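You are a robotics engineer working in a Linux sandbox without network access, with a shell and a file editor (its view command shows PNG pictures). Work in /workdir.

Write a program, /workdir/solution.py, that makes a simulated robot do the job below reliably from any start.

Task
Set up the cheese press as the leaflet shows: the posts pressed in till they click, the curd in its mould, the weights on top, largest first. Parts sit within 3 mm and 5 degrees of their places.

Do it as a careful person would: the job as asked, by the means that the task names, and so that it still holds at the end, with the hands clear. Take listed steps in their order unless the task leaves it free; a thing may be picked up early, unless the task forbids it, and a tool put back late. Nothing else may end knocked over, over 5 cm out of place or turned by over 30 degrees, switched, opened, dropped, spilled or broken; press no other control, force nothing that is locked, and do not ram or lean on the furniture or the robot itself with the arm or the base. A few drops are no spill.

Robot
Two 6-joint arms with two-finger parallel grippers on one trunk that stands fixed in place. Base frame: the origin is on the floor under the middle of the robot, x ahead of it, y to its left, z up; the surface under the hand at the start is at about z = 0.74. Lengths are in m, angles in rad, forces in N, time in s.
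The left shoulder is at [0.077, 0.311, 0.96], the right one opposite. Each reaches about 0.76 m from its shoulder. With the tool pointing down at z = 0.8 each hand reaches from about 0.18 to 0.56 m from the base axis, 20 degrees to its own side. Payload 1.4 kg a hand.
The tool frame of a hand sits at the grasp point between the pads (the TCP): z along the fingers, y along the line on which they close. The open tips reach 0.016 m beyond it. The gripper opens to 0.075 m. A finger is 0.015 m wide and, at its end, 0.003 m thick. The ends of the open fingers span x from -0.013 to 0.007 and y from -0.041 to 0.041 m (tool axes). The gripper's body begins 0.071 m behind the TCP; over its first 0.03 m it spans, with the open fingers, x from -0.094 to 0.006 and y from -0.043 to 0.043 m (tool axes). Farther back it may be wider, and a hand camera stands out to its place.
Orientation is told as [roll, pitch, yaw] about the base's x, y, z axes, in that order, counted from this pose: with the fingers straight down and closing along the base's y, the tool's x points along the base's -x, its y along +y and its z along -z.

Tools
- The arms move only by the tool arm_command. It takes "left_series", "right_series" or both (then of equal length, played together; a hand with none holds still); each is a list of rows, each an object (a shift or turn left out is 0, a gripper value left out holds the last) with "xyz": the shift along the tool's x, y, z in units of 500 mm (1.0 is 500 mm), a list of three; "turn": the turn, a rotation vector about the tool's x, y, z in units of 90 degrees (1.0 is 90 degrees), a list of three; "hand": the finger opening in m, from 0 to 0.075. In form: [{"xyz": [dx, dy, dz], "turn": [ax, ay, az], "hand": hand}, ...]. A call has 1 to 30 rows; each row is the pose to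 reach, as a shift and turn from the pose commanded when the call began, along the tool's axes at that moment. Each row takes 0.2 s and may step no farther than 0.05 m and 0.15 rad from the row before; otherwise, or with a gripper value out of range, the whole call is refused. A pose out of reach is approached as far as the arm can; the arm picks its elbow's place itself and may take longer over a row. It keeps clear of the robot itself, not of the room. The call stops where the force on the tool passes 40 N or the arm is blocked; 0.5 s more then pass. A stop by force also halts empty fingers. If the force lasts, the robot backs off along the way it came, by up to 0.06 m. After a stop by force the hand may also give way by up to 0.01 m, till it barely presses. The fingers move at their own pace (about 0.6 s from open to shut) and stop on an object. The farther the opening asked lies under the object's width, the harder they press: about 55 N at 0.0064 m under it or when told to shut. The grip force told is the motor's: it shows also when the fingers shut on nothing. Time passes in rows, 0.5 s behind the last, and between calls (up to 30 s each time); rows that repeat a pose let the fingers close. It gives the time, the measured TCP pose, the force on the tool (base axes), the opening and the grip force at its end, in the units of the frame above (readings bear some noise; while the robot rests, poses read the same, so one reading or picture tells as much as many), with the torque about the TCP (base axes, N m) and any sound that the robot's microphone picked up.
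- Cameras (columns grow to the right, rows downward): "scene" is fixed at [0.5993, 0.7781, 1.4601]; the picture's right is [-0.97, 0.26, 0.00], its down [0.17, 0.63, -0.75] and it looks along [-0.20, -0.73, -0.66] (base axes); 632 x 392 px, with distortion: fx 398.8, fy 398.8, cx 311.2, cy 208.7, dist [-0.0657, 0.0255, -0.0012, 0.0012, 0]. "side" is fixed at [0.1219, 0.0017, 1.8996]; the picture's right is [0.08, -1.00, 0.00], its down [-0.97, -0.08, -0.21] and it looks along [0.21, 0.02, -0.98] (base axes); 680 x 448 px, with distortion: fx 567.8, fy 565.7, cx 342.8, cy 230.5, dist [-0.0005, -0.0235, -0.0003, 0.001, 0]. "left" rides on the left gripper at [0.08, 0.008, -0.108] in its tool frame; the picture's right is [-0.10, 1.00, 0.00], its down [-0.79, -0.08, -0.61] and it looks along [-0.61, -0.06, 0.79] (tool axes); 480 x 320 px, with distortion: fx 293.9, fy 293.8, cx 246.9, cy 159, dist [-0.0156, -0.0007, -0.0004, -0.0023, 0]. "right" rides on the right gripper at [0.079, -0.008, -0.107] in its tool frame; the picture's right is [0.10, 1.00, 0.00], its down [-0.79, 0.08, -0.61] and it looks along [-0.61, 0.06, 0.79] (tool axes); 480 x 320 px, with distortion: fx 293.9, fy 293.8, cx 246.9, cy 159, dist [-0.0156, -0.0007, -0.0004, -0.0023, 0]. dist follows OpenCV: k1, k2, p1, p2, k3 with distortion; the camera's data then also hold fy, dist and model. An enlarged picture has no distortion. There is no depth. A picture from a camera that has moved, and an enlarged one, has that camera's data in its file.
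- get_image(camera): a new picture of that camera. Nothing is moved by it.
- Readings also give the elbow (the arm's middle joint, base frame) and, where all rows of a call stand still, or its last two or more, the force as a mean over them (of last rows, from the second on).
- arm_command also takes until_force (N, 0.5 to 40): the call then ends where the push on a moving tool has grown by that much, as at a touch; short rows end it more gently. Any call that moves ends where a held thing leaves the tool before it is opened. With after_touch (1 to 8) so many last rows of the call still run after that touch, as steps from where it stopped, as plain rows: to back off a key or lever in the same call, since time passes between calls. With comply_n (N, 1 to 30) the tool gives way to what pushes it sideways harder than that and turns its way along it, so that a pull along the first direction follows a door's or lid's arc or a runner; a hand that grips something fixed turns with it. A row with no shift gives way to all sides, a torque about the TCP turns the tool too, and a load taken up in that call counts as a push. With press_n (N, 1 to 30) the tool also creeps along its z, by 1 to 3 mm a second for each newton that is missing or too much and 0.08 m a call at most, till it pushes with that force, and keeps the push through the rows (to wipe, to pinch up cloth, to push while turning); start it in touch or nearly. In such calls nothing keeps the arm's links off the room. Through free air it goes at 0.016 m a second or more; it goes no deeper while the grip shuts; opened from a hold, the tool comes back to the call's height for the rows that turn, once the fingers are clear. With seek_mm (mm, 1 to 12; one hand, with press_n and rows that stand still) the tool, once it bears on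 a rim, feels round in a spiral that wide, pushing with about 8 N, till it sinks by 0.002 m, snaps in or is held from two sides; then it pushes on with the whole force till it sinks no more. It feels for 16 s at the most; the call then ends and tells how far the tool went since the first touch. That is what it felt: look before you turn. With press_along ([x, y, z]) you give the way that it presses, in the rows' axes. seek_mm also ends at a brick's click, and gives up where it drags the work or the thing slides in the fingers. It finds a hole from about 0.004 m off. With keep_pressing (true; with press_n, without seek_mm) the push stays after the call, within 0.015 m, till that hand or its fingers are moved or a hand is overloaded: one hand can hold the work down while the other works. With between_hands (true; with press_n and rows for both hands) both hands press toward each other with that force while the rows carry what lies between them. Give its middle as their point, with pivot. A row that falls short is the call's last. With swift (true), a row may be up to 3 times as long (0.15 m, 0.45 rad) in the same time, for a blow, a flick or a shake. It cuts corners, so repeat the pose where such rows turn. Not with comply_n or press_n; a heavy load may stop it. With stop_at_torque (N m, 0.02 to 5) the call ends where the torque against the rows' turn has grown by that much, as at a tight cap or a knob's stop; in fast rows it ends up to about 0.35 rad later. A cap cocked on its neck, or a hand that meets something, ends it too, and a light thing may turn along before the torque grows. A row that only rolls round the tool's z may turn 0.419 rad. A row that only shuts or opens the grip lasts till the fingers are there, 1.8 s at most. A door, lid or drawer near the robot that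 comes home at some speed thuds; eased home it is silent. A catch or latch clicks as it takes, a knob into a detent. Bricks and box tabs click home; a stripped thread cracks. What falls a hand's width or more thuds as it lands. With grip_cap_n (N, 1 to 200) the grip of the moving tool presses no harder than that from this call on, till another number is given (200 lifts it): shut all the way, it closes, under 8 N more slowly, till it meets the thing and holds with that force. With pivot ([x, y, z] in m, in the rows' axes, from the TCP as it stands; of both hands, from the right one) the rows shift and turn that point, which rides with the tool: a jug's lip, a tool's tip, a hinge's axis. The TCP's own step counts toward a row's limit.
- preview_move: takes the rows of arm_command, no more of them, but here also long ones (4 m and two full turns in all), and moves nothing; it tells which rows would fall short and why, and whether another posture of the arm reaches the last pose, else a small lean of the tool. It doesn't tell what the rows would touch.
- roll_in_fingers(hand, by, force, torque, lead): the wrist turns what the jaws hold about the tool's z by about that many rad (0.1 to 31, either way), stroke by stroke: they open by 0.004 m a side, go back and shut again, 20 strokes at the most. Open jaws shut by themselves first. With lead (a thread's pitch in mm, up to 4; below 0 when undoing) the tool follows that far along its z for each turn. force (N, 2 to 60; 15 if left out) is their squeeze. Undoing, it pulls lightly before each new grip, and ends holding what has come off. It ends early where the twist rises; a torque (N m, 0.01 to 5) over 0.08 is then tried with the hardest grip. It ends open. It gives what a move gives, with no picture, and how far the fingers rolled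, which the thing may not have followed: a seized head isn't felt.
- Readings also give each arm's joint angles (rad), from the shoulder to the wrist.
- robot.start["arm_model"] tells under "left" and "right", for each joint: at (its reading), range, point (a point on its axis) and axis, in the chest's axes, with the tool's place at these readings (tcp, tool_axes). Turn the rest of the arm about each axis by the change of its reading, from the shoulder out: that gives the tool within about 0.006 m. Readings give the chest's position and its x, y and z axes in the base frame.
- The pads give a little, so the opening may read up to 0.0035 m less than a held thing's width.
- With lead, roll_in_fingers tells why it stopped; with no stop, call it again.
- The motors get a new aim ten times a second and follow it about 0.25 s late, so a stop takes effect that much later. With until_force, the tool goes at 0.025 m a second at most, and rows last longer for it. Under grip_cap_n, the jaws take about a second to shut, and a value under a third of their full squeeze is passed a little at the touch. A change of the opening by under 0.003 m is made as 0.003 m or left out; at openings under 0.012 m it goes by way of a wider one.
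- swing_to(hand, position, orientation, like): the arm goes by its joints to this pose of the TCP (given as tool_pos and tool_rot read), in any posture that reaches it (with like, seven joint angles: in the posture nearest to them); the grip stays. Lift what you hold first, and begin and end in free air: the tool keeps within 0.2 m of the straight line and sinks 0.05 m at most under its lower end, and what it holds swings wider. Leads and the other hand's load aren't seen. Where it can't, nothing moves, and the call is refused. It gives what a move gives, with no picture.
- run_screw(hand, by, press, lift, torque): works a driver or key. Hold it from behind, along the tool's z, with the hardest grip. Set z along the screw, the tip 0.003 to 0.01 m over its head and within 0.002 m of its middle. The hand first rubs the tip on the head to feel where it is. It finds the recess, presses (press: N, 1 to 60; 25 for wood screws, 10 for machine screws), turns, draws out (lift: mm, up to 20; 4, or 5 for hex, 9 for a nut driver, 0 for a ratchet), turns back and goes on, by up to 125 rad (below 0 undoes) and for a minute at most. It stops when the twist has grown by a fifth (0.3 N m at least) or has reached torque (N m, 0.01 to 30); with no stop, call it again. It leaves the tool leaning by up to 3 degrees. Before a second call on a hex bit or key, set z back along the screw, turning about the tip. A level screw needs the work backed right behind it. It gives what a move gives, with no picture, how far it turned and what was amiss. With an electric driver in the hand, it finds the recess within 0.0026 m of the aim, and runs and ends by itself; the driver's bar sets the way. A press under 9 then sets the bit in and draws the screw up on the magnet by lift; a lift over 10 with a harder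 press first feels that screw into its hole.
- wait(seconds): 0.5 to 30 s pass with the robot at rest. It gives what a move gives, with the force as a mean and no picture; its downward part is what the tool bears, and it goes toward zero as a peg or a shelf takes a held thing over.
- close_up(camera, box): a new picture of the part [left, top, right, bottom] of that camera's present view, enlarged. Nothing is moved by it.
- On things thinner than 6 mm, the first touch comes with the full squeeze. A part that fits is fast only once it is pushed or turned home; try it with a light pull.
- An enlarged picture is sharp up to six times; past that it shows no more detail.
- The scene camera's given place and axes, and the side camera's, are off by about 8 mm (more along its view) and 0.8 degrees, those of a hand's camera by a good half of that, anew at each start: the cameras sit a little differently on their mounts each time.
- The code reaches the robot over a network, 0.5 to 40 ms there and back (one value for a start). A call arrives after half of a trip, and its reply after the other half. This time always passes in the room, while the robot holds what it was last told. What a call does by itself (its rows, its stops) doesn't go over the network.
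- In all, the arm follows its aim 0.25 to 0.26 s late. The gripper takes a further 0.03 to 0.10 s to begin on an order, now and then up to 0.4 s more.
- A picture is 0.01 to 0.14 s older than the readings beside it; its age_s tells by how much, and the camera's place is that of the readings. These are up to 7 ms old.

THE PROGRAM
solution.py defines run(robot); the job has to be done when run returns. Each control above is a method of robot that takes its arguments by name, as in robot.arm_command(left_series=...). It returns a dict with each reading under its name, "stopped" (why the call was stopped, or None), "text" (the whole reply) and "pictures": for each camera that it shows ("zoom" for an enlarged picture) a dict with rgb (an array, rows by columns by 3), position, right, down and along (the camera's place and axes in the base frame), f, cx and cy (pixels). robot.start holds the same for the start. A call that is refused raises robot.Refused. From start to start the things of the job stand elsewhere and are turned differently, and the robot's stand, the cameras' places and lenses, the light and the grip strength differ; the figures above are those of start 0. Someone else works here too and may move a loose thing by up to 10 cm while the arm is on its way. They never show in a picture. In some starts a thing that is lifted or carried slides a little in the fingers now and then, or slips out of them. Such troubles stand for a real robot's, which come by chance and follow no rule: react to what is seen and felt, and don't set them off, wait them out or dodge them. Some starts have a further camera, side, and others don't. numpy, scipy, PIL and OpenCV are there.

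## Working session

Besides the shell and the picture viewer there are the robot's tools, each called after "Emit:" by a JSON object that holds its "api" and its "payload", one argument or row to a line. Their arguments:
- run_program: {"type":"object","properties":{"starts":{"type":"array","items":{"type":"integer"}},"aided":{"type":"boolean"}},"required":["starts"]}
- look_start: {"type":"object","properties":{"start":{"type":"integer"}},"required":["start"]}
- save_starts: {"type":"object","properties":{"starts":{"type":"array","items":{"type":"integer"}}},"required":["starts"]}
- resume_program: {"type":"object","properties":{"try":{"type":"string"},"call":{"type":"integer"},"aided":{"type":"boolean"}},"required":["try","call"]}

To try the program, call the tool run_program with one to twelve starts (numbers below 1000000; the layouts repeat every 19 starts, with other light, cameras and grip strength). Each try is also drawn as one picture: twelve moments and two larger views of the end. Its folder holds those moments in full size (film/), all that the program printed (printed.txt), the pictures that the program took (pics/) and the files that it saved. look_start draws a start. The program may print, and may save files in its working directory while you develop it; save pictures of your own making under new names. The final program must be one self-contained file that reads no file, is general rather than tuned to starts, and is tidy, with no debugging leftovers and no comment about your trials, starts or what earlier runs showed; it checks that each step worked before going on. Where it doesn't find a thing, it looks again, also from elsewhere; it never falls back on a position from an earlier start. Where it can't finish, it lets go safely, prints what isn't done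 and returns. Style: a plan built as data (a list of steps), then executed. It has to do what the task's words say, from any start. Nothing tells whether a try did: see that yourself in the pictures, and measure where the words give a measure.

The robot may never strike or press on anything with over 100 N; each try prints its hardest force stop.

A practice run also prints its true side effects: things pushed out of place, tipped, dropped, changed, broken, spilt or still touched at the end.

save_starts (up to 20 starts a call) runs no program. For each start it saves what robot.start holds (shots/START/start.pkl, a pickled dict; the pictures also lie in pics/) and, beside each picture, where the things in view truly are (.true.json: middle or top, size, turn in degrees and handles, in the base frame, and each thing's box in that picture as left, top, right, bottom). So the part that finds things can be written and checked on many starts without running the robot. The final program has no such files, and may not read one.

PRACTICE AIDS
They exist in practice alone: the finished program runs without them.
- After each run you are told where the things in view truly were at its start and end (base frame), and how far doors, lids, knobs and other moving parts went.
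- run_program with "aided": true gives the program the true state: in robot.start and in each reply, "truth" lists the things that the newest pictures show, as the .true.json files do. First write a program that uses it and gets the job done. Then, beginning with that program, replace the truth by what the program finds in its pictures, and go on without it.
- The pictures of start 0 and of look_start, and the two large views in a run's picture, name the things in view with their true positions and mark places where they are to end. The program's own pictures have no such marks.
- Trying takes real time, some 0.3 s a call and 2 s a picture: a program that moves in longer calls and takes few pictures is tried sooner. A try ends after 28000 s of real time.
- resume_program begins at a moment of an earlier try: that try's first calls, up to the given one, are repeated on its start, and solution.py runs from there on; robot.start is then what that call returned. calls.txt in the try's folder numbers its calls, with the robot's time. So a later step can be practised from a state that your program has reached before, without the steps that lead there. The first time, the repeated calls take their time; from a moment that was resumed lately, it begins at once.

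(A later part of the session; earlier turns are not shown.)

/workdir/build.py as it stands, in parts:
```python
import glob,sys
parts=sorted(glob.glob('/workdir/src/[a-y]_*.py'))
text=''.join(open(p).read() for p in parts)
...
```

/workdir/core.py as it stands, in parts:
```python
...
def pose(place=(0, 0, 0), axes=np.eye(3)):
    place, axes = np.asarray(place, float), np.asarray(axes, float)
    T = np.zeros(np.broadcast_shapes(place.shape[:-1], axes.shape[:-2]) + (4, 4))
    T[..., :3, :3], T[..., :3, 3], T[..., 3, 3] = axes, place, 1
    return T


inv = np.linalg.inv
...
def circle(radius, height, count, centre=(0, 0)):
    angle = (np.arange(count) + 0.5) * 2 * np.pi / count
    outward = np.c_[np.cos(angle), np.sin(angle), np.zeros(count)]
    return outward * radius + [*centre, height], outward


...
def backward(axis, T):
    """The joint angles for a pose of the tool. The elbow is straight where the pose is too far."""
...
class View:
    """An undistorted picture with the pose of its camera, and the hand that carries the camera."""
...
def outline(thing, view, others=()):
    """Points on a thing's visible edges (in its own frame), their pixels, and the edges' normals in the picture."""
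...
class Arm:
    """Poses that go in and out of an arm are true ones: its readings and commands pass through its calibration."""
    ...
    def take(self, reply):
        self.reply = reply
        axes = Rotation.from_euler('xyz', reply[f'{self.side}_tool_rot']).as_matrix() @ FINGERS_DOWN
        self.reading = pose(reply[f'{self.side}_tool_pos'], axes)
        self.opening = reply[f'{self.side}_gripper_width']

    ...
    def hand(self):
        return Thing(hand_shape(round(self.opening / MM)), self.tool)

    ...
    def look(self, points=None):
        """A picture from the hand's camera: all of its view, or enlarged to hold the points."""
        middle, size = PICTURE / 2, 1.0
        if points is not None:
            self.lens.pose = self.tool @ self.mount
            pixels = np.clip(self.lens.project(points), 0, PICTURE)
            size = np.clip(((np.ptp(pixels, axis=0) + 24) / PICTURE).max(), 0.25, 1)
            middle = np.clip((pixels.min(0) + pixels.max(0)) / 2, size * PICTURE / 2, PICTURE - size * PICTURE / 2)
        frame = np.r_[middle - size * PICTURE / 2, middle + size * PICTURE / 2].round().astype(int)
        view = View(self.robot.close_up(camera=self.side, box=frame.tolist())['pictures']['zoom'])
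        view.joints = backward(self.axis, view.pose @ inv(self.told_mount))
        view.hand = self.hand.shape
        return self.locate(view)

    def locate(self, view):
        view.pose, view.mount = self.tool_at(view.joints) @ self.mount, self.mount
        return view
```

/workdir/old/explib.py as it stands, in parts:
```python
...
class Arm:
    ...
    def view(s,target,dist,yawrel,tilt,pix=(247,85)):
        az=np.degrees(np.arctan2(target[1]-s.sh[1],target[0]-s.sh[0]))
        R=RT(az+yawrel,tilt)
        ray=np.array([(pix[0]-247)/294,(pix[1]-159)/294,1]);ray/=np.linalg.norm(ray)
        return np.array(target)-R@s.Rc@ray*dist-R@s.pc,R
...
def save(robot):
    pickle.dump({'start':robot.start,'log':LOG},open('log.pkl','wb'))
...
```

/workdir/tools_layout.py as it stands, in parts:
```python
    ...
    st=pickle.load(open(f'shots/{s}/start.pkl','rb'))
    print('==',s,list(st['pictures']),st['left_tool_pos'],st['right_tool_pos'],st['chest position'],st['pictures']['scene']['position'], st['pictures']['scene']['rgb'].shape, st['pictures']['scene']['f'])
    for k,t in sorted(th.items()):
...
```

Emit:
{"api": "run_program", "payload": {
  "starts": [23,24,25,27,28,29,30,31,34,35,36,37],
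  "aided": true
}}

```text
start 23: the program ran to its end; ended at 100 s after 76 calls; force stops 0; side effects: none; picture: runs/007_start23/film.png
truly, at the start (base frame, m): cheese press base middle [0.363, 0.017, 0.757], turned -100.0 degrees; whey dish middle [0.261, 0.223, 0.76], turned 47.0 degrees; cheese mould middle [0.38, 0.197, 0.777], turned -90.0 degrees; round of curd middle [0.488, 0.455, 0.758], turned -121.0 degrees; follower middle [0.24, 0.373, 0.762], turned -170.0 degrees; pusher block middle [0.367, 0.334, 0.765], turned -85.0 degrees; pressing plate middle [0.417, -0.26, 0.799], turned -90.0 degrees; large press weight middle [0.264, -0.31, 0.762], turned 81.0 degrees; middle press weight middle [0.266, -0.393, 0.76], turned -113.0 degrees; small press weight middle [0.28, -0.168, 0.762], turned -90.0 degrees; press post middle [0.46, 0.37, 0.818], turned -90.0 degrees; press post middle [0.46, 0.31, 0.818], turned -90.0 degrees; press post middle [0.46, 0.25, 0.818], turned -90.0 degrees; press post middle [0.46, 0.19, 0.818], turned -90.0 degrees; right cheese board middle [0.355, -0.26, 0.744], turned -90.0 degrees; left cheese board middle [0.355, 0.28, 0.755], turned -90.0 degrees
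truly, at the end (base frame, m): cheese press base middle [0.363, 0.017, 0.757], turned -100.0 degrees; whey dish middle [0.261, 0.223, 0.76], turned 47.0 degrees; cheese mould middle [0.38, 0.197, 0.777], turned -90.0 degrees; round of curd middle [0.488, 0.455, 0.758], turned -121.0 degrees; follower middle [0.24, 0.373, 0.762], turned -170.0 degrees; pusher block middle [0.367, 0.334, 0.765], turned -85.0 degrees; pressing plate middle [0.417, -0.26, 0.799], turned -90.0 degrees; large press weight middle [0.264, -0.31, 0.762], turned 81.0 degrees; middle press weight middle [0.266, -0.393, 0.76], turned -113.0 degrees; small press weight middle [0.28, -0.168, 0.762], turned -90.0 degrees; press post middle [0.46, 0.37, 0.818], turned -90.0 degrees; press post middle [0.46, 0.31, 0.818], turned -90.0 degrees; press post middle [0.46, 0.25, 0.818], turned -90.0 degrees; press post middle [0.46, 0.19, 0.818], turned -90.0 degrees; left cheese board middle [0.355, 0.28, 0.755], turned -90.0 degrees; right cheese board middle [0.355, -0.26, 0.744], turned -90.0 degrees
no view 0.42 0 40
calls 76 real 99 cpu 0

start 24: the program ran to its end; ended at 98 s after 72 calls; force stops 0; side effects: none; picture: runs/007_start24/film.png
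truly, at the start (base frame, m): cheese press base middle [0.44, 0.047, 0.757], turned -107.0 degrees; whey dish middle [0.425, 0.258, 0.76], turned -90.0 degrees; cheese mould middle [0.53, 0.24, 0.777], turned -90.0 degrees; round of curd middle [0.576, 0.495, 0.758], turned 1.0 degrees; follower middle [0.395, 0.406, 0.762], turned 23.0 degrees; pusher block middle [0.531, 0.328, 0.765], turned -90.0 degrees; pressing plate middle [0.568, -0.229, 0.799], turned -84.0 degrees; large press weight middle [0.45, -0.231, 0.762], turned -72.0 degrees; middle press weight middle [0.347, -0.292, 0.758], turned 154.0 degrees; small press weight middle [0.423, -0.151, 0.762], turned -84.0 degrees; press post middle [0.611, 0.413, 0.818], turned -90.0 degrees; press post middle [0.611, 0.353, 0.818], turned -90.0 degrees; press post middle [0.611, 0.293, 0.818], turned -90.0 degrees; press post middle [0.61, 0.233, 0.818], turned -90.0 degrees; right cheese board middle [0.507, -0.235, 0.744], turned -84.0 degrees; left cheese board middle [0.506, 0.323, 0.755], turned -90.0 degrees
truly, at the end (base frame, m): cheese press base middle [0.44, 0.047, 0.757], turned -107.0 degrees; whey dish middle [0.425, 0.258, 0.76], turned -90.0 degrees; cheese mould middle [0.53, 0.24, 0.777], turned -90.0 degrees; round of curd middle [0.576, 0.495, 0.758], turned 1.0 degrees; follower middle [0.395, 0.406, 0.762], turned 23.0 degrees; pusher block middle [0.531, 0.328, 0.765], turned -90.0 degrees; pressing plate middle [0.568, -0.229, 0.799], turned -84.0 degrees; large press weight middle [0.45, -0.231, 0.762], turned -72.0 degrees; middle press weight middle [0.347, -0.292, 0.758], turned 154.0 degrees; small press weight middle [0.423, -0.151, 0.762], turned -84.0 degrees; press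 post middle [0.611, 0.413, 0.818], turned -90.0 degrees; press post middle [0.611, 0.353, 0.818], turned -90.0 degrees; press post middle [0.611, 0.293, 0.818], turned -90.0 degrees; press post middle [0.61, 0.233, 0.818], turned -90.0 degrees; left cheese board middle [0.506, 0.323, 0.755], turned -90.0 degrees; right cheese board middle [0.507, -0.235, 0.744], turned -84.0 degrees
no view 0.3 -70 15
no view 0.29 75 5
calls 72 real 96 cpu 0

start 25: the program ran to its end; ended at 94 s after 68 calls; force stops 0; side effects: none; picture: runs/007_start25/film.png
truly, at the start (base frame, m): cheese press base middle [0.525, 0.01, 0.757], turned -90.0 degrees; whey dish middle [0.374, 0.139, 0.758], turned 160.0 degrees; cheese mould middle [0.53, 0.197, 0.777], turned -90.0 degrees; round of curd middle [0.53, 0.422, 0.764], turned -112.0 degrees; follower middle [0.453, 0.378, 0.762], turned -179.0 degrees; pusher block middle [0.518, 0.269, 0.765], turned 149.0 degrees; pressing plate middle [0.574, -0.262, 0.799], turned -91.0 degrees; large press weight middle [0.437, -0.257, 0.762], turned -91.0 degrees; middle press weight middle [0.348, -0.322, 0.758], turned -140.0 degrees; small press weight middle [0.439, -0.168, 0.762], turned -91.0 degrees; press post middle [0.61, 0.37, 0.818], turned -90.0 degrees; press post middle [0.61, 0.31, 0.818], turned -90.0 degrees; press post middle [0.61, 0.25, 0.818], turned -90.0 degrees; press post middle [0.61, 0.19, 0.818], turned -90.0 degrees; right cheese board middle [0.512, -0.261, 0.744], turned -91.0 degrees; left cheese board middle [0.505, 0.28, 0.755], turned -90.0 degrees
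truly, at the end (base frame, m): cheese press base middle [0.525, 0.01, 0.757], turned -90.0 degrees; whey dish middle [0.374, 0.139, 0.758], turned 160.0 degrees; cheese mould middle [0.53, 0.197, 0.777], turned -90.0 degrees; round of curd middle [0.53, 0.422, 0.764], turned -112.0 degrees; follower middle [0.453, 0.378, 0.762], turned -179.0 degrees; pusher block middle [0.518, 0.269, 0.765], turned 149.0 degrees; pressing plate middle [0.574, -0.262, 0.799], turned -91.0 degrees; large press weight middle [0.437, -0.257, 0.762], turned -91.0 degrees; middle press weight middle [0.348, -0.322, 0.758], turned -140.0 degrees; small press weight middle [0.439, -0.168, 0.762], turned -91.0 degrees; press post middle [0.61, 0.37, 0.818], turned -90.0 degrees; press post middle [0.61, 0.31, 0.818], turned -90.0 degrees; press post middle [0.61, 0.25, 0.818], turned -90.0 degrees; press post middle [0.61, 0.19, 0.818], turned -90.0 degrees; left cheese board middle [0.505, 0.28, 0.755], turned -90.0 degrees; right cheese board middle [0.512, -0.261, 0.744], turned -91.0 degrees
no view 0.3 -70 15
no view 0.29 75 5
no view 0.3 -70 15
no view 0.29 75 5
calls 68 real 93 cpu 0

start 27: the program ran to its end; ended at 103 s after 76 calls; force stops 0; side effects: none; picture: runs/007_start27/film.png
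truly, at the start (base frame, m): cheese press base middle [0.411, 0.008, 0.757], turned 88.0 degrees; whey dish middle [0.347, 0.212, 0.76], turned -5.0 degrees; cheese mould middle [0.48, 0.197, 0.777], turned -90.0 degrees; round of curd middle [0.508, 0.418, 0.764], turned 19.0 degrees; follower middle [0.422, 0.381, 0.762], turned 115.0 degrees; pusher block middle [0.303, 0.418, 0.761], turned -49.0 degrees; pressing plate middle [0.562, -0.335, 0.799], turned -152.0 degrees; large press weight middle [0.383, -0.26, 0.762], turned -92.0 degrees; middle press weight middle [0.318, -0.362, 0.762], turned 31.0 degrees; small press weight middle [0.374, -0.183, 0.762], turned 138.0 degrees; press post middle [0.56, 0.37, 0.818], turned -90.0 degrees; press post middle [0.56, 0.31, 0.818], turned -90.0 degrees; press post middle [0.56, 0.25, 0.818], turned -90.0 degrees; press post middle [0.56, 0.19, 0.818], turned -90.0 degrees; left cheese board middle [0.455, 0.28, 0.755], turned -90.0 degrees; right cheese board middle [0.458, -0.265, 0.744], turned -92.0 degrees
truly, at the end (base frame, m): cheese press base middle [0.411, 0.008, 0.757], turned 88.0 degrees; whey dish middle [0.347, 0.212, 0.76], turned -5.0 degrees; cheese mould middle [0.48, 0.197, 0.777], turned -90.0 degrees; round of curd middle [0.508, 0.418, 0.764], turned 19.0 degrees; follower middle [0.422, 0.381, 0.762], turned 115.0 degrees; pusher block middle [0.303, 0.418, 0.761], turned -49.0 degrees; pressing plate middle [0.562, -0.335, 0.799], turned -152.0 degrees; large press weight middle [0.383, -0.26, 0.762], turned -92.0 degrees; middle press weight middle [0.318, -0.362, 0.762], turned 31.0 degrees; small press weight middle [0.374, -0.183, 0.762], turned 138.0 degrees; press post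 middle [0.56, 0.37, 0.818], turned -90.0 degrees; press post middle [0.56, 0.31, 0.818], turned -90.0 degrees; press post middle [0.56, 0.25, 0.818], turned -90.0 degrees; press post middle [0.56, 0.19, 0.818], turned -90.0 degrees; right cheese board middle [0.458, -0.265, 0.744], turned -92.0 degrees; left cheese board middle [0.455, 0.28, 0.755], turned -90.0 degrees
no view 0.29 75 5
calls 76 real 99 cpu 0

start 28: the program ran to its end; ended at 104 s after 76 calls; force stops 0; side effects: none; picture: runs/007_start28/film.png
truly, at the start (base frame, m): cheese press base middle [0.298, 0.077, 0.757], turned -84.0 degrees; whey dish middle [0.239, 0.26, 0.76], turned -12.0 degrees; cheese mould middle [0.383, 0.344, 0.777], turned -123.0 degrees; round of curd middle [0.471, 0.503, 0.758], turned -109.0 degrees; follower middle [0.27, 0.383, 0.762], turned 27.0 degrees; pusher block middle [0.196, 0.381, 0.761], turned -104.0 degrees; pressing plate middle [0.433, -0.307, 0.799], turned 114.0 degrees; large press weight middle [0.268, -0.194, 0.762], turned 146.0 degrees; middle press weight middle [0.205, -0.288, 0.76], turned 117.0 degrees; small press weight middle [0.27, -0.075, 0.759], turned 95.0 degrees; press post middle [0.46, 0.42, 0.818], turned -90.0 degrees; press post middle [0.46, 0.36, 0.818], turned -90.0 degrees; press post middle [0.46, 0.3, 0.818], turned -90.0 degrees; press post middle [0.46, 0.24, 0.818], turned -90.0 degrees; right cheese board middle [0.355, -0.21, 0.744], turned -90.0 degrees; left cheese board middle [0.355, 0.33, 0.755], turned -90.0 degrees
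truly, at the end (base frame, m): cheese press base middle [0.298, 0.077, 0.757], turned -84.0 degrees; whey dish middle [0.239, 0.26, 0.76], turned -12.0 degrees; cheese mould middle [0.383, 0.344, 0.777], turned -123.0 degrees; round of curd middle [0.471, 0.503, 0.758], turned -109.0 degrees; follower middle [0.27, 0.383, 0.762], turned 27.0 degrees; pusher block middle [0.196, 0.381, 0.761], turned -104.0 degrees; pressing plate middle [0.433, -0.307, 0.799], turned 114.0 degrees; large press weight middle [0.268, -0.194, 0.762], turned 146.0 degrees; middle press weight middle [0.205, -0.288, 0.76], turned 117.0 degrees; small press weight middle [0.27, -0.075, 0.759], turned 95.0 degrees; press post middle [0.46, 0.42, 0.818], turned -90.0 degrees; press post middle [0.46, 0.36, 0.818], turned -90.0 degrees; press post middle [0.46, 0.3, 0.818], turned -90.0 degrees; press post middle [0.46, 0.24, 0.818], turned -90.0 degrees; left cheese board middle [0.355, 0.33, 0.755], turned -90.0 degrees; right cheese board middle [0.355, -0.21, 0.744], turned -90.0 degrees
no view 0.42 0 40
calls 76 real 97 cpu 0

start 29: the program ran to its end; ended at 97 s after 72 calls; force stops 0; side effects: none; picture: runs/007_start29/film.png
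truly, at the start (base frame, m): cheese press base middle [0.437, 0.054, 0.757], turned 152.0 degrees; whey dish middle [0.346, 0.27, 0.76], turned 110.0 degrees; cheese mould middle [0.453, 0.271, 0.777], turned -176.0 degrees; round of curd middle [0.546, 0.511, 0.758], turned -68.0 degrees; follower middle [0.337, 0.416, 0.762], turned 12.0 degrees; pusher block middle [0.48, 0.335, 0.765], turned -90.0 degrees; pressing plate middle [0.56, -0.284, 0.799], turned 63.0 degrees; large press weight middle [0.341, -0.224, 0.762], turned 17.0 degrees; middle press weight middle [0.32, -0.311, 0.762], turned -35.0 degrees; small press weight middle [0.384, -0.143, 0.762], turned -102.0 degrees; press post middle [0.56, 0.42, 0.818], turned -90.0 degrees; press post middle [0.56, 0.36, 0.818], turned -90.0 degrees; press post middle [0.56, 0.3, 0.818], turned -90.0 degrees; press post middle [0.56, 0.24, 0.818], turned -90.0 degrees; right cheese board middle [0.455, -0.21, 0.744], turned -90.0 degrees; left cheese board middle [0.455, 0.33, 0.755], turned -90.0 degrees
truly, at the end (base frame, m): cheese press base middle [0.437, 0.054, 0.757], turned 152.0 degrees; whey dish middle [0.346, 0.27, 0.76], turned 110.0 degrees; cheese mould middle [0.453, 0.271, 0.777], turned -176.0 degrees; round of curd middle [0.546, 0.511, 0.758], turned -68.0 degrees; follower middle [0.337, 0.416, 0.762], turned 12.0 degrees; pusher block middle [0.48, 0.335, 0.765], turned -90.0 degrees; pressing plate middle [0.56, -0.284, 0.799], turned 63.0 degrees; large press weight middle [0.341, -0.224, 0.762], turned 17.0 degrees; middle press weight middle [0.32, -0.311, 0.762], turned -35.0 degrees; small press weight middle [0.384, -0.143, 0.762], turned -102.0 degrees; press post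 middle [0.56, 0.42, 0.818], turned -90.0 degrees; press post middle [0.56, 0.36, 0.818], turned -90.0 degrees; press post middle [0.56, 0.3, 0.818], turned -90.0 degrees; press post middle [0.56, 0.24, 0.818], turned -90.0 degrees; left cheese board middle [0.455, 0.33, 0.755], turned -90.0 degrees; right cheese board middle [0.455, -0.21, 0.744], turned -90.0 degrees
no view 0.3 -70 15
no view 0.29 75 5
calls 72 real 89 cpu 0

start 30: the program ran to its end; ended at 92 s after 68 calls; force stops 0; side effects: none; picture: runs/007_start30/film.png
truly, at the start (base frame, m): cheese press base middle [0.456, 0.015, 0.757], turned 102.0 degrees; whey dish middle [0.353, 0.205, 0.76], turned -91.0 degrees; cheese mould middle [0.496, 0.212, 0.777], turned -41.0 degrees; round of curd middle [0.553, 0.458, 0.758], turned 102.0 degrees; follower middle [0.425, 0.361, 0.762], turned -110.0 degrees; pusher block middle [0.317, 0.39, 0.765], turned 89.0 degrees; pressing plate middle [0.567, -0.351, 0.799], turned -111.0 degrees; large press weight middle [0.373, -0.283, 0.762], turned 81.0 degrees; middle press weight middle [0.308, -0.395, 0.759], turned 73.0 degrees; small press weight middle [0.387, -0.167, 0.762], turned -94.0 degrees; press post middle [0.56, 0.37, 0.818], turned -90.0 degrees; press post middle [0.56, 0.31, 0.818], turned -90.0 degrees; press post middle [0.56, 0.25, 0.818], turned -90.0 degrees; press post middle [0.56, 0.19, 0.818], turned -90.0 degrees; right cheese board middle [0.456, -0.264, 0.744], turned -94.0 degrees; left cheese board middle [0.455, 0.28, 0.755], turned -90.0 degrees
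truly, at the end (base frame, m): cheese press base middle [0.456, 0.015, 0.757], turned 102.0 degrees; whey dish middle [0.353, 0.205, 0.76], turned -91.0 degrees; cheese mould middle [0.496, 0.212, 0.777], turned -41.0 degrees; round of curd middle [0.553, 0.458, 0.758], turned 102.0 degrees; follower middle [0.425, 0.361, 0.762], turned -110.0 degrees; pusher block middle [0.317, 0.39, 0.765], turned 89.0 degrees; pressing plate middle [0.567, -0.351, 0.799], turned -111.0 degrees; large press weight middle [0.373, -0.283, 0.762], turned 81.0 degrees; middle press weight middle [0.308, -0.395, 0.759], turned 73.0 degrees; small press weight middle [0.387, -0.167, 0.762], turned -94.0 degrees; press post middle [0.56, 0.37, 0.818], turned -90.0 degrees; press post middle [0.56, 0.31, 0.818], turned -90.0 degrees; press post middle [0.56, 0.25, 0.818], turned -90.0 degrees; press post middle [0.56, 0.19, 0.818], turned -90.0 degrees; right cheese board middle [0.456, -0.264, 0.744], turned -94.0 degrees; left cheese board middle [0.455, 0.28, 0.755], turned -90.0 degrees
no view 0.3 -70 15
no view 0.29 75 5
no view 0.3 -70 15
no view 0.29 75 5
calls 68 real 88 cpu 0

start 31: the program ran to its end; ended at 102 s after 78 calls; force stops 0; side effects: none; picture: runs/007_start31/film.png
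truly, at the start (base frame, m): cheese press base middle [0.37, -0.011, 0.757], turned 0.0 degrees; whey dish middle [0.221, 0.181, 0.76], turned -180.0 degrees; cheese mould middle [0.38, 0.147, 0.777], turned -90.0 degrees; round of curd middle [0.433, 0.394, 0.758], turned -171.0 degrees; follower middle [0.303, 0.353, 0.762], turned -26.0 degrees; pusher block middle [0.364, 0.251, 0.765], turned -137.0 degrees; pressing plate middle [0.423, -0.3, 0.799], turned -86.0 degrees; large press weight middle [0.311, -0.346, 0.762], turned 100.0 degrees; middle press weight middle [0.228, -0.435, 0.76], turned -32.0 degrees; small press weight middle [0.271, -0.193, 0.762], turned 16.0 degrees; press post middle [0.46, 0.32, 0.818], turned -90.0 degrees; press post middle [0.46, 0.26, 0.818], turned -90.0 degrees; press post middle [0.46, 0.2, 0.818], turned -90.0 degrees; press post middle [0.46, 0.14, 0.818], turned -90.0 degrees; right cheese board middle [0.361, -0.304, 0.744], turned -86.0 degrees; left cheese board middle [0.355, 0.23, 0.755], turned -90.0 degrees
truly, at the end (base frame, m): cheese press base middle [0.37, -0.011, 0.757], turned 0.0 degrees; whey dish middle [0.221, 0.181, 0.76], turned -180.0 degrees; cheese mould middle [0.38, 0.147, 0.777], turned -90.0 degrees; round of curd middle [0.433, 0.394, 0.758], turned -171.0 degrees; follower middle [0.303, 0.353, 0.762], turned -26.0 degrees; pusher block middle [0.364, 0.251, 0.765], turned -137.0 degrees; pressing plate middle [0.423, -0.3, 0.799], turned -86.0 degrees; large press weight middle [0.311, -0.346, 0.762], turned 100.0 degrees; middle press weight middle [0.228, -0.435, 0.76], turned -32.0 degrees; small press weight middle [0.271, -0.193, 0.762], turned 16.0 degrees; press post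 middle [0.46, 0.32, 0.818], turned -90.0 degrees; press post middle [0.46, 0.26, 0.818], turned -90.0 degrees; press post middle [0.46, 0.2, 0.818], turned -90.0 degrees; press post middle [0.46, 0.14, 0.818], turned -90.0 degrees; right cheese board middle [0.361, -0.304, 0.744], turned -86.0 degrees; left cheese board middle [0.355, 0.23, 0.755], turned -90.0 degrees
calls 78 real 98 cpu 1

start 34: the program ran to its end; ended at 97 s after 70 calls; force stops 0; side effects: none; picture: runs/007_start34/film.png
truly, at the start (base frame, m): cheese press base middle [0.433, 0.111, 0.757], turned 164.0 degrees; whey dish middle [0.326, 0.316, 0.76], turned 61.0 degrees; cheese mould middle [0.486, 0.347, 0.777], turned 64.0 degrees; round of curd middle [0.565, 0.557, 0.758], turned 176.0 degrees; follower middle [0.38, 0.455, 0.762], turned -90.0 degrees; pusher block middle [0.439, 0.457, 0.765], turned 2.0 degrees; pressing plate middle [0.518, -0.172, 0.799], turned -93.0 degrees; large press weight middle [0.381, -0.163, 0.762], turned -93.0 degrees; middle press weight middle [0.305, -0.27, 0.761], turned 39.0 degrees; small press weight middle [0.393, -0.088, 0.762], turned -5.0 degrees; press post middle [0.56, 0.47, 0.818], turned -90.0 degrees; press post middle [0.56, 0.41, 0.818], turned -90.0 degrees; press post middle [0.56, 0.35, 0.818], turned -90.0 degrees; press post middle [0.56, 0.29, 0.818], turned -90.0 degrees; right cheese board middle [0.456, -0.169, 0.744], turned -93.0 degrees; left cheese board middle [0.455, 0.38, 0.755], turned -90.0 degrees
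truly, at the end (base frame, m): cheese press base middle [0.433, 0.111, 0.757], turned 164.0 degrees; whey dish middle [0.326, 0.316, 0.76], turned 61.0 degrees; cheese mould middle [0.486, 0.347, 0.777], turned 64.0 degrees; round of curd middle [0.565, 0.557, 0.758], turned 176.0 degrees; follower middle [0.38, 0.455, 0.762], turned -90.0 degrees; pusher block middle [0.439, 0.457, 0.765], turned 2.0 degrees; pressing plate middle [0.518, -0.172, 0.799], turned -93.0 degrees; large press weight middle [0.381, -0.163, 0.762], turned -93.0 degrees; middle press weight middle [0.305, -0.27, 0.761], turned 39.0 degrees; small press weight middle [0.393, -0.088, 0.762], turned -5.0 degrees; press post middle [0.56, 0.47, 0.818], turned -90.0 degrees; press post middle [0.56, 0.41, 0.818], turned -90.0 degrees; press post middle [0.56, 0.35, 0.818], turned -90.0 degrees; press post middle [0.56, 0.29, 0.818], turned -90.0 degrees; left cheese board middle [0.455, 0.38, 0.755], turned -90.0 degrees; right cheese board middle [0.456, -0.169, 0.744], turned -93.0 degrees
no view 0.42 0 40
no view 0.3 -70 15
no view 0.29 75 5
calls 70 real 88 cpu 0

start 35: the program ran to its end; ended at 97 s after 71 calls; force stops 0; side effects: none; picture: runs/007_start35/film.png
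truly, at the start (base frame, m): cheese press base middle [0.307, 0.114, 0.757], turned -148.0 degrees; whey dish middle [0.275, 0.315, 0.76], turned -90.0 degrees; cheese mould middle [0.38, 0.297, 0.777], turned -90.0 degrees; round of curd middle [0.38, 0.522, 0.764], turned 128.0 degrees; follower middle [0.288, 0.498, 0.762], turned 8.0 degrees; pusher block middle [0.198, 0.417, 0.761], turned -97.0 degrees; pressing plate middle [0.399, -0.26, 0.799], turned -2.0 degrees; large press weight middle [0.262, -0.166, 0.762], turned -95.0 degrees; middle press weight middle [0.203, -0.271, 0.762], turned 72.0 degrees; small press weight middle [0.271, -0.078, 0.762], turned -95.0 degrees; press post middle [0.46, 0.47, 0.818], turned -90.0 degrees; press post middle [0.46, 0.41, 0.818], turned -90.0 degrees; press post middle [0.46, 0.35, 0.818], turned -90.0 degrees; press post middle [0.46, 0.29, 0.818], turned -90.0 degrees; right cheese board middle [0.336, -0.176, 0.744], turned -95.0 degrees; left cheese board middle [0.355, 0.38, 0.755], turned -90.0 degrees
truly, at the end (base frame, m): cheese press base middle [0.307, 0.114, 0.757], turned -148.0 degrees; whey dish middle [0.275, 0.315, 0.76], turned -90.0 degrees; cheese mould middle [0.38, 0.297, 0.777], turned -90.0 degrees; round of curd middle [0.38, 0.522, 0.764], turned 128.0 degrees; follower middle [0.288, 0.498, 0.762], turned 8.0 degrees; pusher block middle [0.198, 0.417, 0.761], turned -97.0 degrees; pressing plate middle [0.399, -0.26, 0.799], turned -2.0 degrees; large press weight middle [0.262, -0.166, 0.762], turned -95.0 degrees; middle press weight middle [0.203, -0.271, 0.762], turned 72.0 degrees; small press weight middle [0.271, -0.078, 0.762], turned -95.0 degrees; press post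 middle [0.46, 0.47, 0.818], turned -90.0 degrees; press post middle [0.46, 0.41, 0.818], turned -90.0 degrees; press post middle [0.46, 0.35, 0.818], turned -90.0 degrees; press post middle [0.46, 0.29, 0.818], turned -90.0 degrees; left cheese board middle [0.355, 0.38, 0.755], turned -90.0 degrees; right cheese board middle [0.336, -0.176, 0.744], turned -95.0 degrees
no view 0.42 0 40
no view 0.3 -70 15
no view 0.29 75 5
calls 71 real 93 cpu 0

start 36: the program ran to its end; ended at 94 s after 70 calls; force stops 0; side effects: none; picture: runs/007_start36/film.png
truly, at the start (base frame, m): cheese press base middle [0.369, -0.095, 0.757], turned -21.0 degrees; whey dish middle [0.311, 0.12, 0.76], turned 41.0 degrees; cheese mould middle [0.437, 0.162, 0.777], turned -4.0 degrees; round of curd middle [0.463, 0.36, 0.758], turned 126.0 degrees; follower middle [0.382, 0.285, 0.762], turned 89.0 degrees; pusher block middle [0.254, 0.268, 0.762], turned 66.0 degrees; pressing plate middle [0.485, -0.401, 0.799], turned -180.0 degrees; large press weight middle [0.247, -0.366, 0.759], turned 155.0 degrees; middle press weight middle [0.283, -0.49, 0.759], turned 143.0 degrees; small press weight middle [0.336, -0.295, 0.762], turned -36.0 degrees; press post middle [0.51, 0.27, 0.818], turned -90.0 degrees; press post middle [0.51, 0.21, 0.818], turned -90.0 degrees; press post middle [0.51, 0.15, 0.818], turned -90.0 degrees; press post middle [0.51, 0.09, 0.818], turned -90.0 degrees; left cheese board middle [0.405, 0.18, 0.755], turned -90.0 degrees; right cheese board middle [0.405, -0.352, 0.744], turned -91.0 degrees
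truly, at the end (base frame, m): cheese press base middle [0.369, -0.095, 0.757], turned -21.0 degrees; whey dish middle [0.311, 0.12, 0.76], turned 41.0 degrees; cheese mould middle [0.437, 0.162, 0.777], turned -4.0 degrees; round of curd middle [0.463, 0.36, 0.758], turned 126.0 degrees; follower middle [0.382, 0.285, 0.762], turned 89.0 degrees; pusher block middle [0.254, 0.268, 0.762], turned 66.0 degrees; pressing plate middle [0.485, -0.401, 0.799], turned -180.0 degrees; large press weight middle [0.247, -0.366, 0.759], turned 155.0 degrees; middle press weight middle [0.283, -0.49, 0.759], turned 143.0 degrees; small press weight middle [0.336, -0.295, 0.762], turned -36.0 degrees; press post middle [0.51, 0.27, 0.818], turned -90.0 degrees; press post middle [0.51, 0.21, 0.818], turned -90.0 degrees; press post middle [0.51, 0.15, 0.818], turned -90.0 degrees; press post middle [0.51, 0.09, 0.818], turned -90.0 degrees; right cheese board middle [0.405, -0.352, 0.744], turned -91.0 degrees; left cheese board middle [0.405, 0.18, 0.755], turned -90.0 degrees
no view 0.3 -70 15
no view 0.29 75 5
no view 0.42 0 40
calls 70 real 92 cpu 0

start 37: the program ran to its end; ended at 91 s after 68 calls; force stops 0; side effects: none; picture: runs/007_start37/film.png
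truly, at the start (base frame, m): cheese press base middle [0.465, 0.008, 0.757], turned -82.0 degrees; whey dish middle [0.375, 0.215, 0.76], turned -90.0 degrees; cheese mould middle [0.488, 0.198, 0.777], turned 83.0 degrees; round of curd middle [0.516, 0.45, 0.758], turned 71.0 degrees; follower middle [0.344, 0.344, 0.762], turned -122.0 degrees; pusher block middle [0.48, 0.285, 0.765], turned -90.0 degrees; pressing plate middle [0.584, -0.324, 0.799], turned 15.0 degrees; large press weight middle [0.305, -0.269, 0.76], turned -3.0 degrees; middle press weight middle [0.364, -0.375, 0.762], turned 121.0 degrees; small press weight middle [0.375, -0.167, 0.762], turned -87.0 degrees; press post middle [0.56, 0.37, 0.818], turned -90.0 degrees; press post middle [0.56, 0.31, 0.818], turned -90.0 degrees; press post middle [0.56, 0.25, 0.818], turned -90.0 degrees; press post middle [0.56, 0.19, 0.818], turned -90.0 degrees; right cheese board middle [0.455, -0.255, 0.744], turned -87.0 degrees; left cheese board middle [0.455, 0.28, 0.755], turned -90.0 degrees
truly, at the end (base frame, m): cheese press base middle [0.465, 0.008, 0.757], turned -82.0 degrees; whey dish middle [0.375, 0.215, 0.76], turned -90.0 degrees; cheese mould middle [0.488, 0.198, 0.777], turned 83.0 degrees; round of curd middle [0.516, 0.45, 0.758], turned 71.0 degrees; follower middle [0.344, 0.344, 0.762], turned -122.0 degrees; pusher block middle [0.48, 0.285, 0.765], turned -90.0 degrees; pressing plate middle [0.584, -0.324, 0.799], turned 15.0 degrees; large press weight middle [0.305, -0.269, 0.76], turned -3.0 degrees; middle press weight middle [0.364, -0.375, 0.762], turned 121.0 degrees; small press weight middle [0.375, -0.167, 0.762], turned -87.0 degrees; press post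 middle [0.56, 0.37, 0.818], turned -90.0 degrees; press post middle [0.56, 0.31, 0.818], turned -90.0 degrees; press post middle [0.56, 0.25, 0.818], turned -90.0 degrees; press post middle [0.56, 0.19, 0.818], turned -90.0 degrees; left cheese board middle [0.455, 0.28, 0.755], turned -90.0 degrees; right cheese board middle [0.455, -0.255, 0.744], turned -87.0 degrees
no view 0.3 -70 15
no view 0.29 75 5
no view 0.3 -70 15
no view 0.29 75 5
calls 68 real 90 cpu 0
```

```bash
cd /workdir; ls runs; cat > dev.py <<'E'
import pickle,glob,os,numpy as np
from PIL import Image
from core import *
np.set_printoptions(precision=2,suppress=True,linewidth=190)
def load(run):
    d=pickle.load(open(f'{run}/log.pkl','rb'));files=sorted(glob.glob(f'{run}/pics/*_zoom.png'),key=lambda f:int(os.path.basename(f).split('_')[0]));k=0
    for name,kw,r in d['calls']:
        if name=='close_up' and 'pictures' in r: r['pictures']['zoom']['file']=files[k];k+=1
    return d
def picture(r):
    p=dict(r['pictures']['zoom']);p['rgb']=np.array(Image.open(p['file']).convert('RGB'));return p
class Stub:
    def __init__(s,start): s.start=start
def views_of(d):
    arms={s:Arm(Stub(d['start']),s) for s in('left','right')};out={s:[] for s in arms}
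    for name,kw,r in d['calls']:
        if name=='close_up':
            a=arms[kw['camera']];v=View(picture(r));v.joints=backward(a.axis,v.pose@inv(a.told_mount));v.hand=a.hand.shape;out[a.side].append(a.locate(v))
        elif 'left_tool_pos' in r:
            for a in arms.values(): a.take(r)
    return arms,out
def draw(view,things,others=(),scale=1,color=(255,0,255)):
    im=cv2.resize(view.rgb,None,fx=scale,fy=scale,interpolation=cv2.INTER_CUBIC)
    for t in things:
        for p in outline(t,view,list(others)+list(things))[1]: cv2.circle(im,tuple(np.round(((p+0.5)*scale-0.5)*16).astype(int).tolist()),12,color,-1,cv2.LINE_AA,4)
    return im
def sheet(ims,cols,out='v/a.png',labels=None,scale=1):
    h=max(i.shape[0] for i in ims);w=max(i.shape[1] for i in ims)
    ims=[np.ascontiguousarray(np.pad(i,((0,h-i.shape[0]),(0,w-i.shape[1]),(0,0)))) for i in ims]
    if labels:
        for i,l in zip(ims,labels): cv2.putText(i,str(l),(3,14),0,0.45,(255,0,0),1,cv2.LINE_AA)
    ims+=[ims[0]*0]*(-len(ims)%cols)
    M=np.vstack([np.hstack(ims[i:i+cols]) for i in range(0,len(ims),cols)])
    Image.fromarray(cv2.resize(M,None,fx=scale,fy=scale,interpolation=cv2.INTER_AREA)).save('/workdir/'+out)
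def true_thing(start,name,i=0):
    return [t for t in start['truth'] if name in t['name']][i]
E
python - <<'E'
from dev import *
d=load('runs/006_start20');arms,V=views_of(d)
sheet([v.rgb for v in V['left']]+[v.rgb for v in V['right'][:10]],6,scale=0.62)
E
```

```text
002_start4
003_start0
004_start0
004_start1
004_start7
005_start0
006_start20
006_start21
006_start22
007_start23
007_start24
007_start25
007_start27
007_start28
007_start29
007_start30
007_start31
007_start34
007_start35
007_start36
007_start37
```

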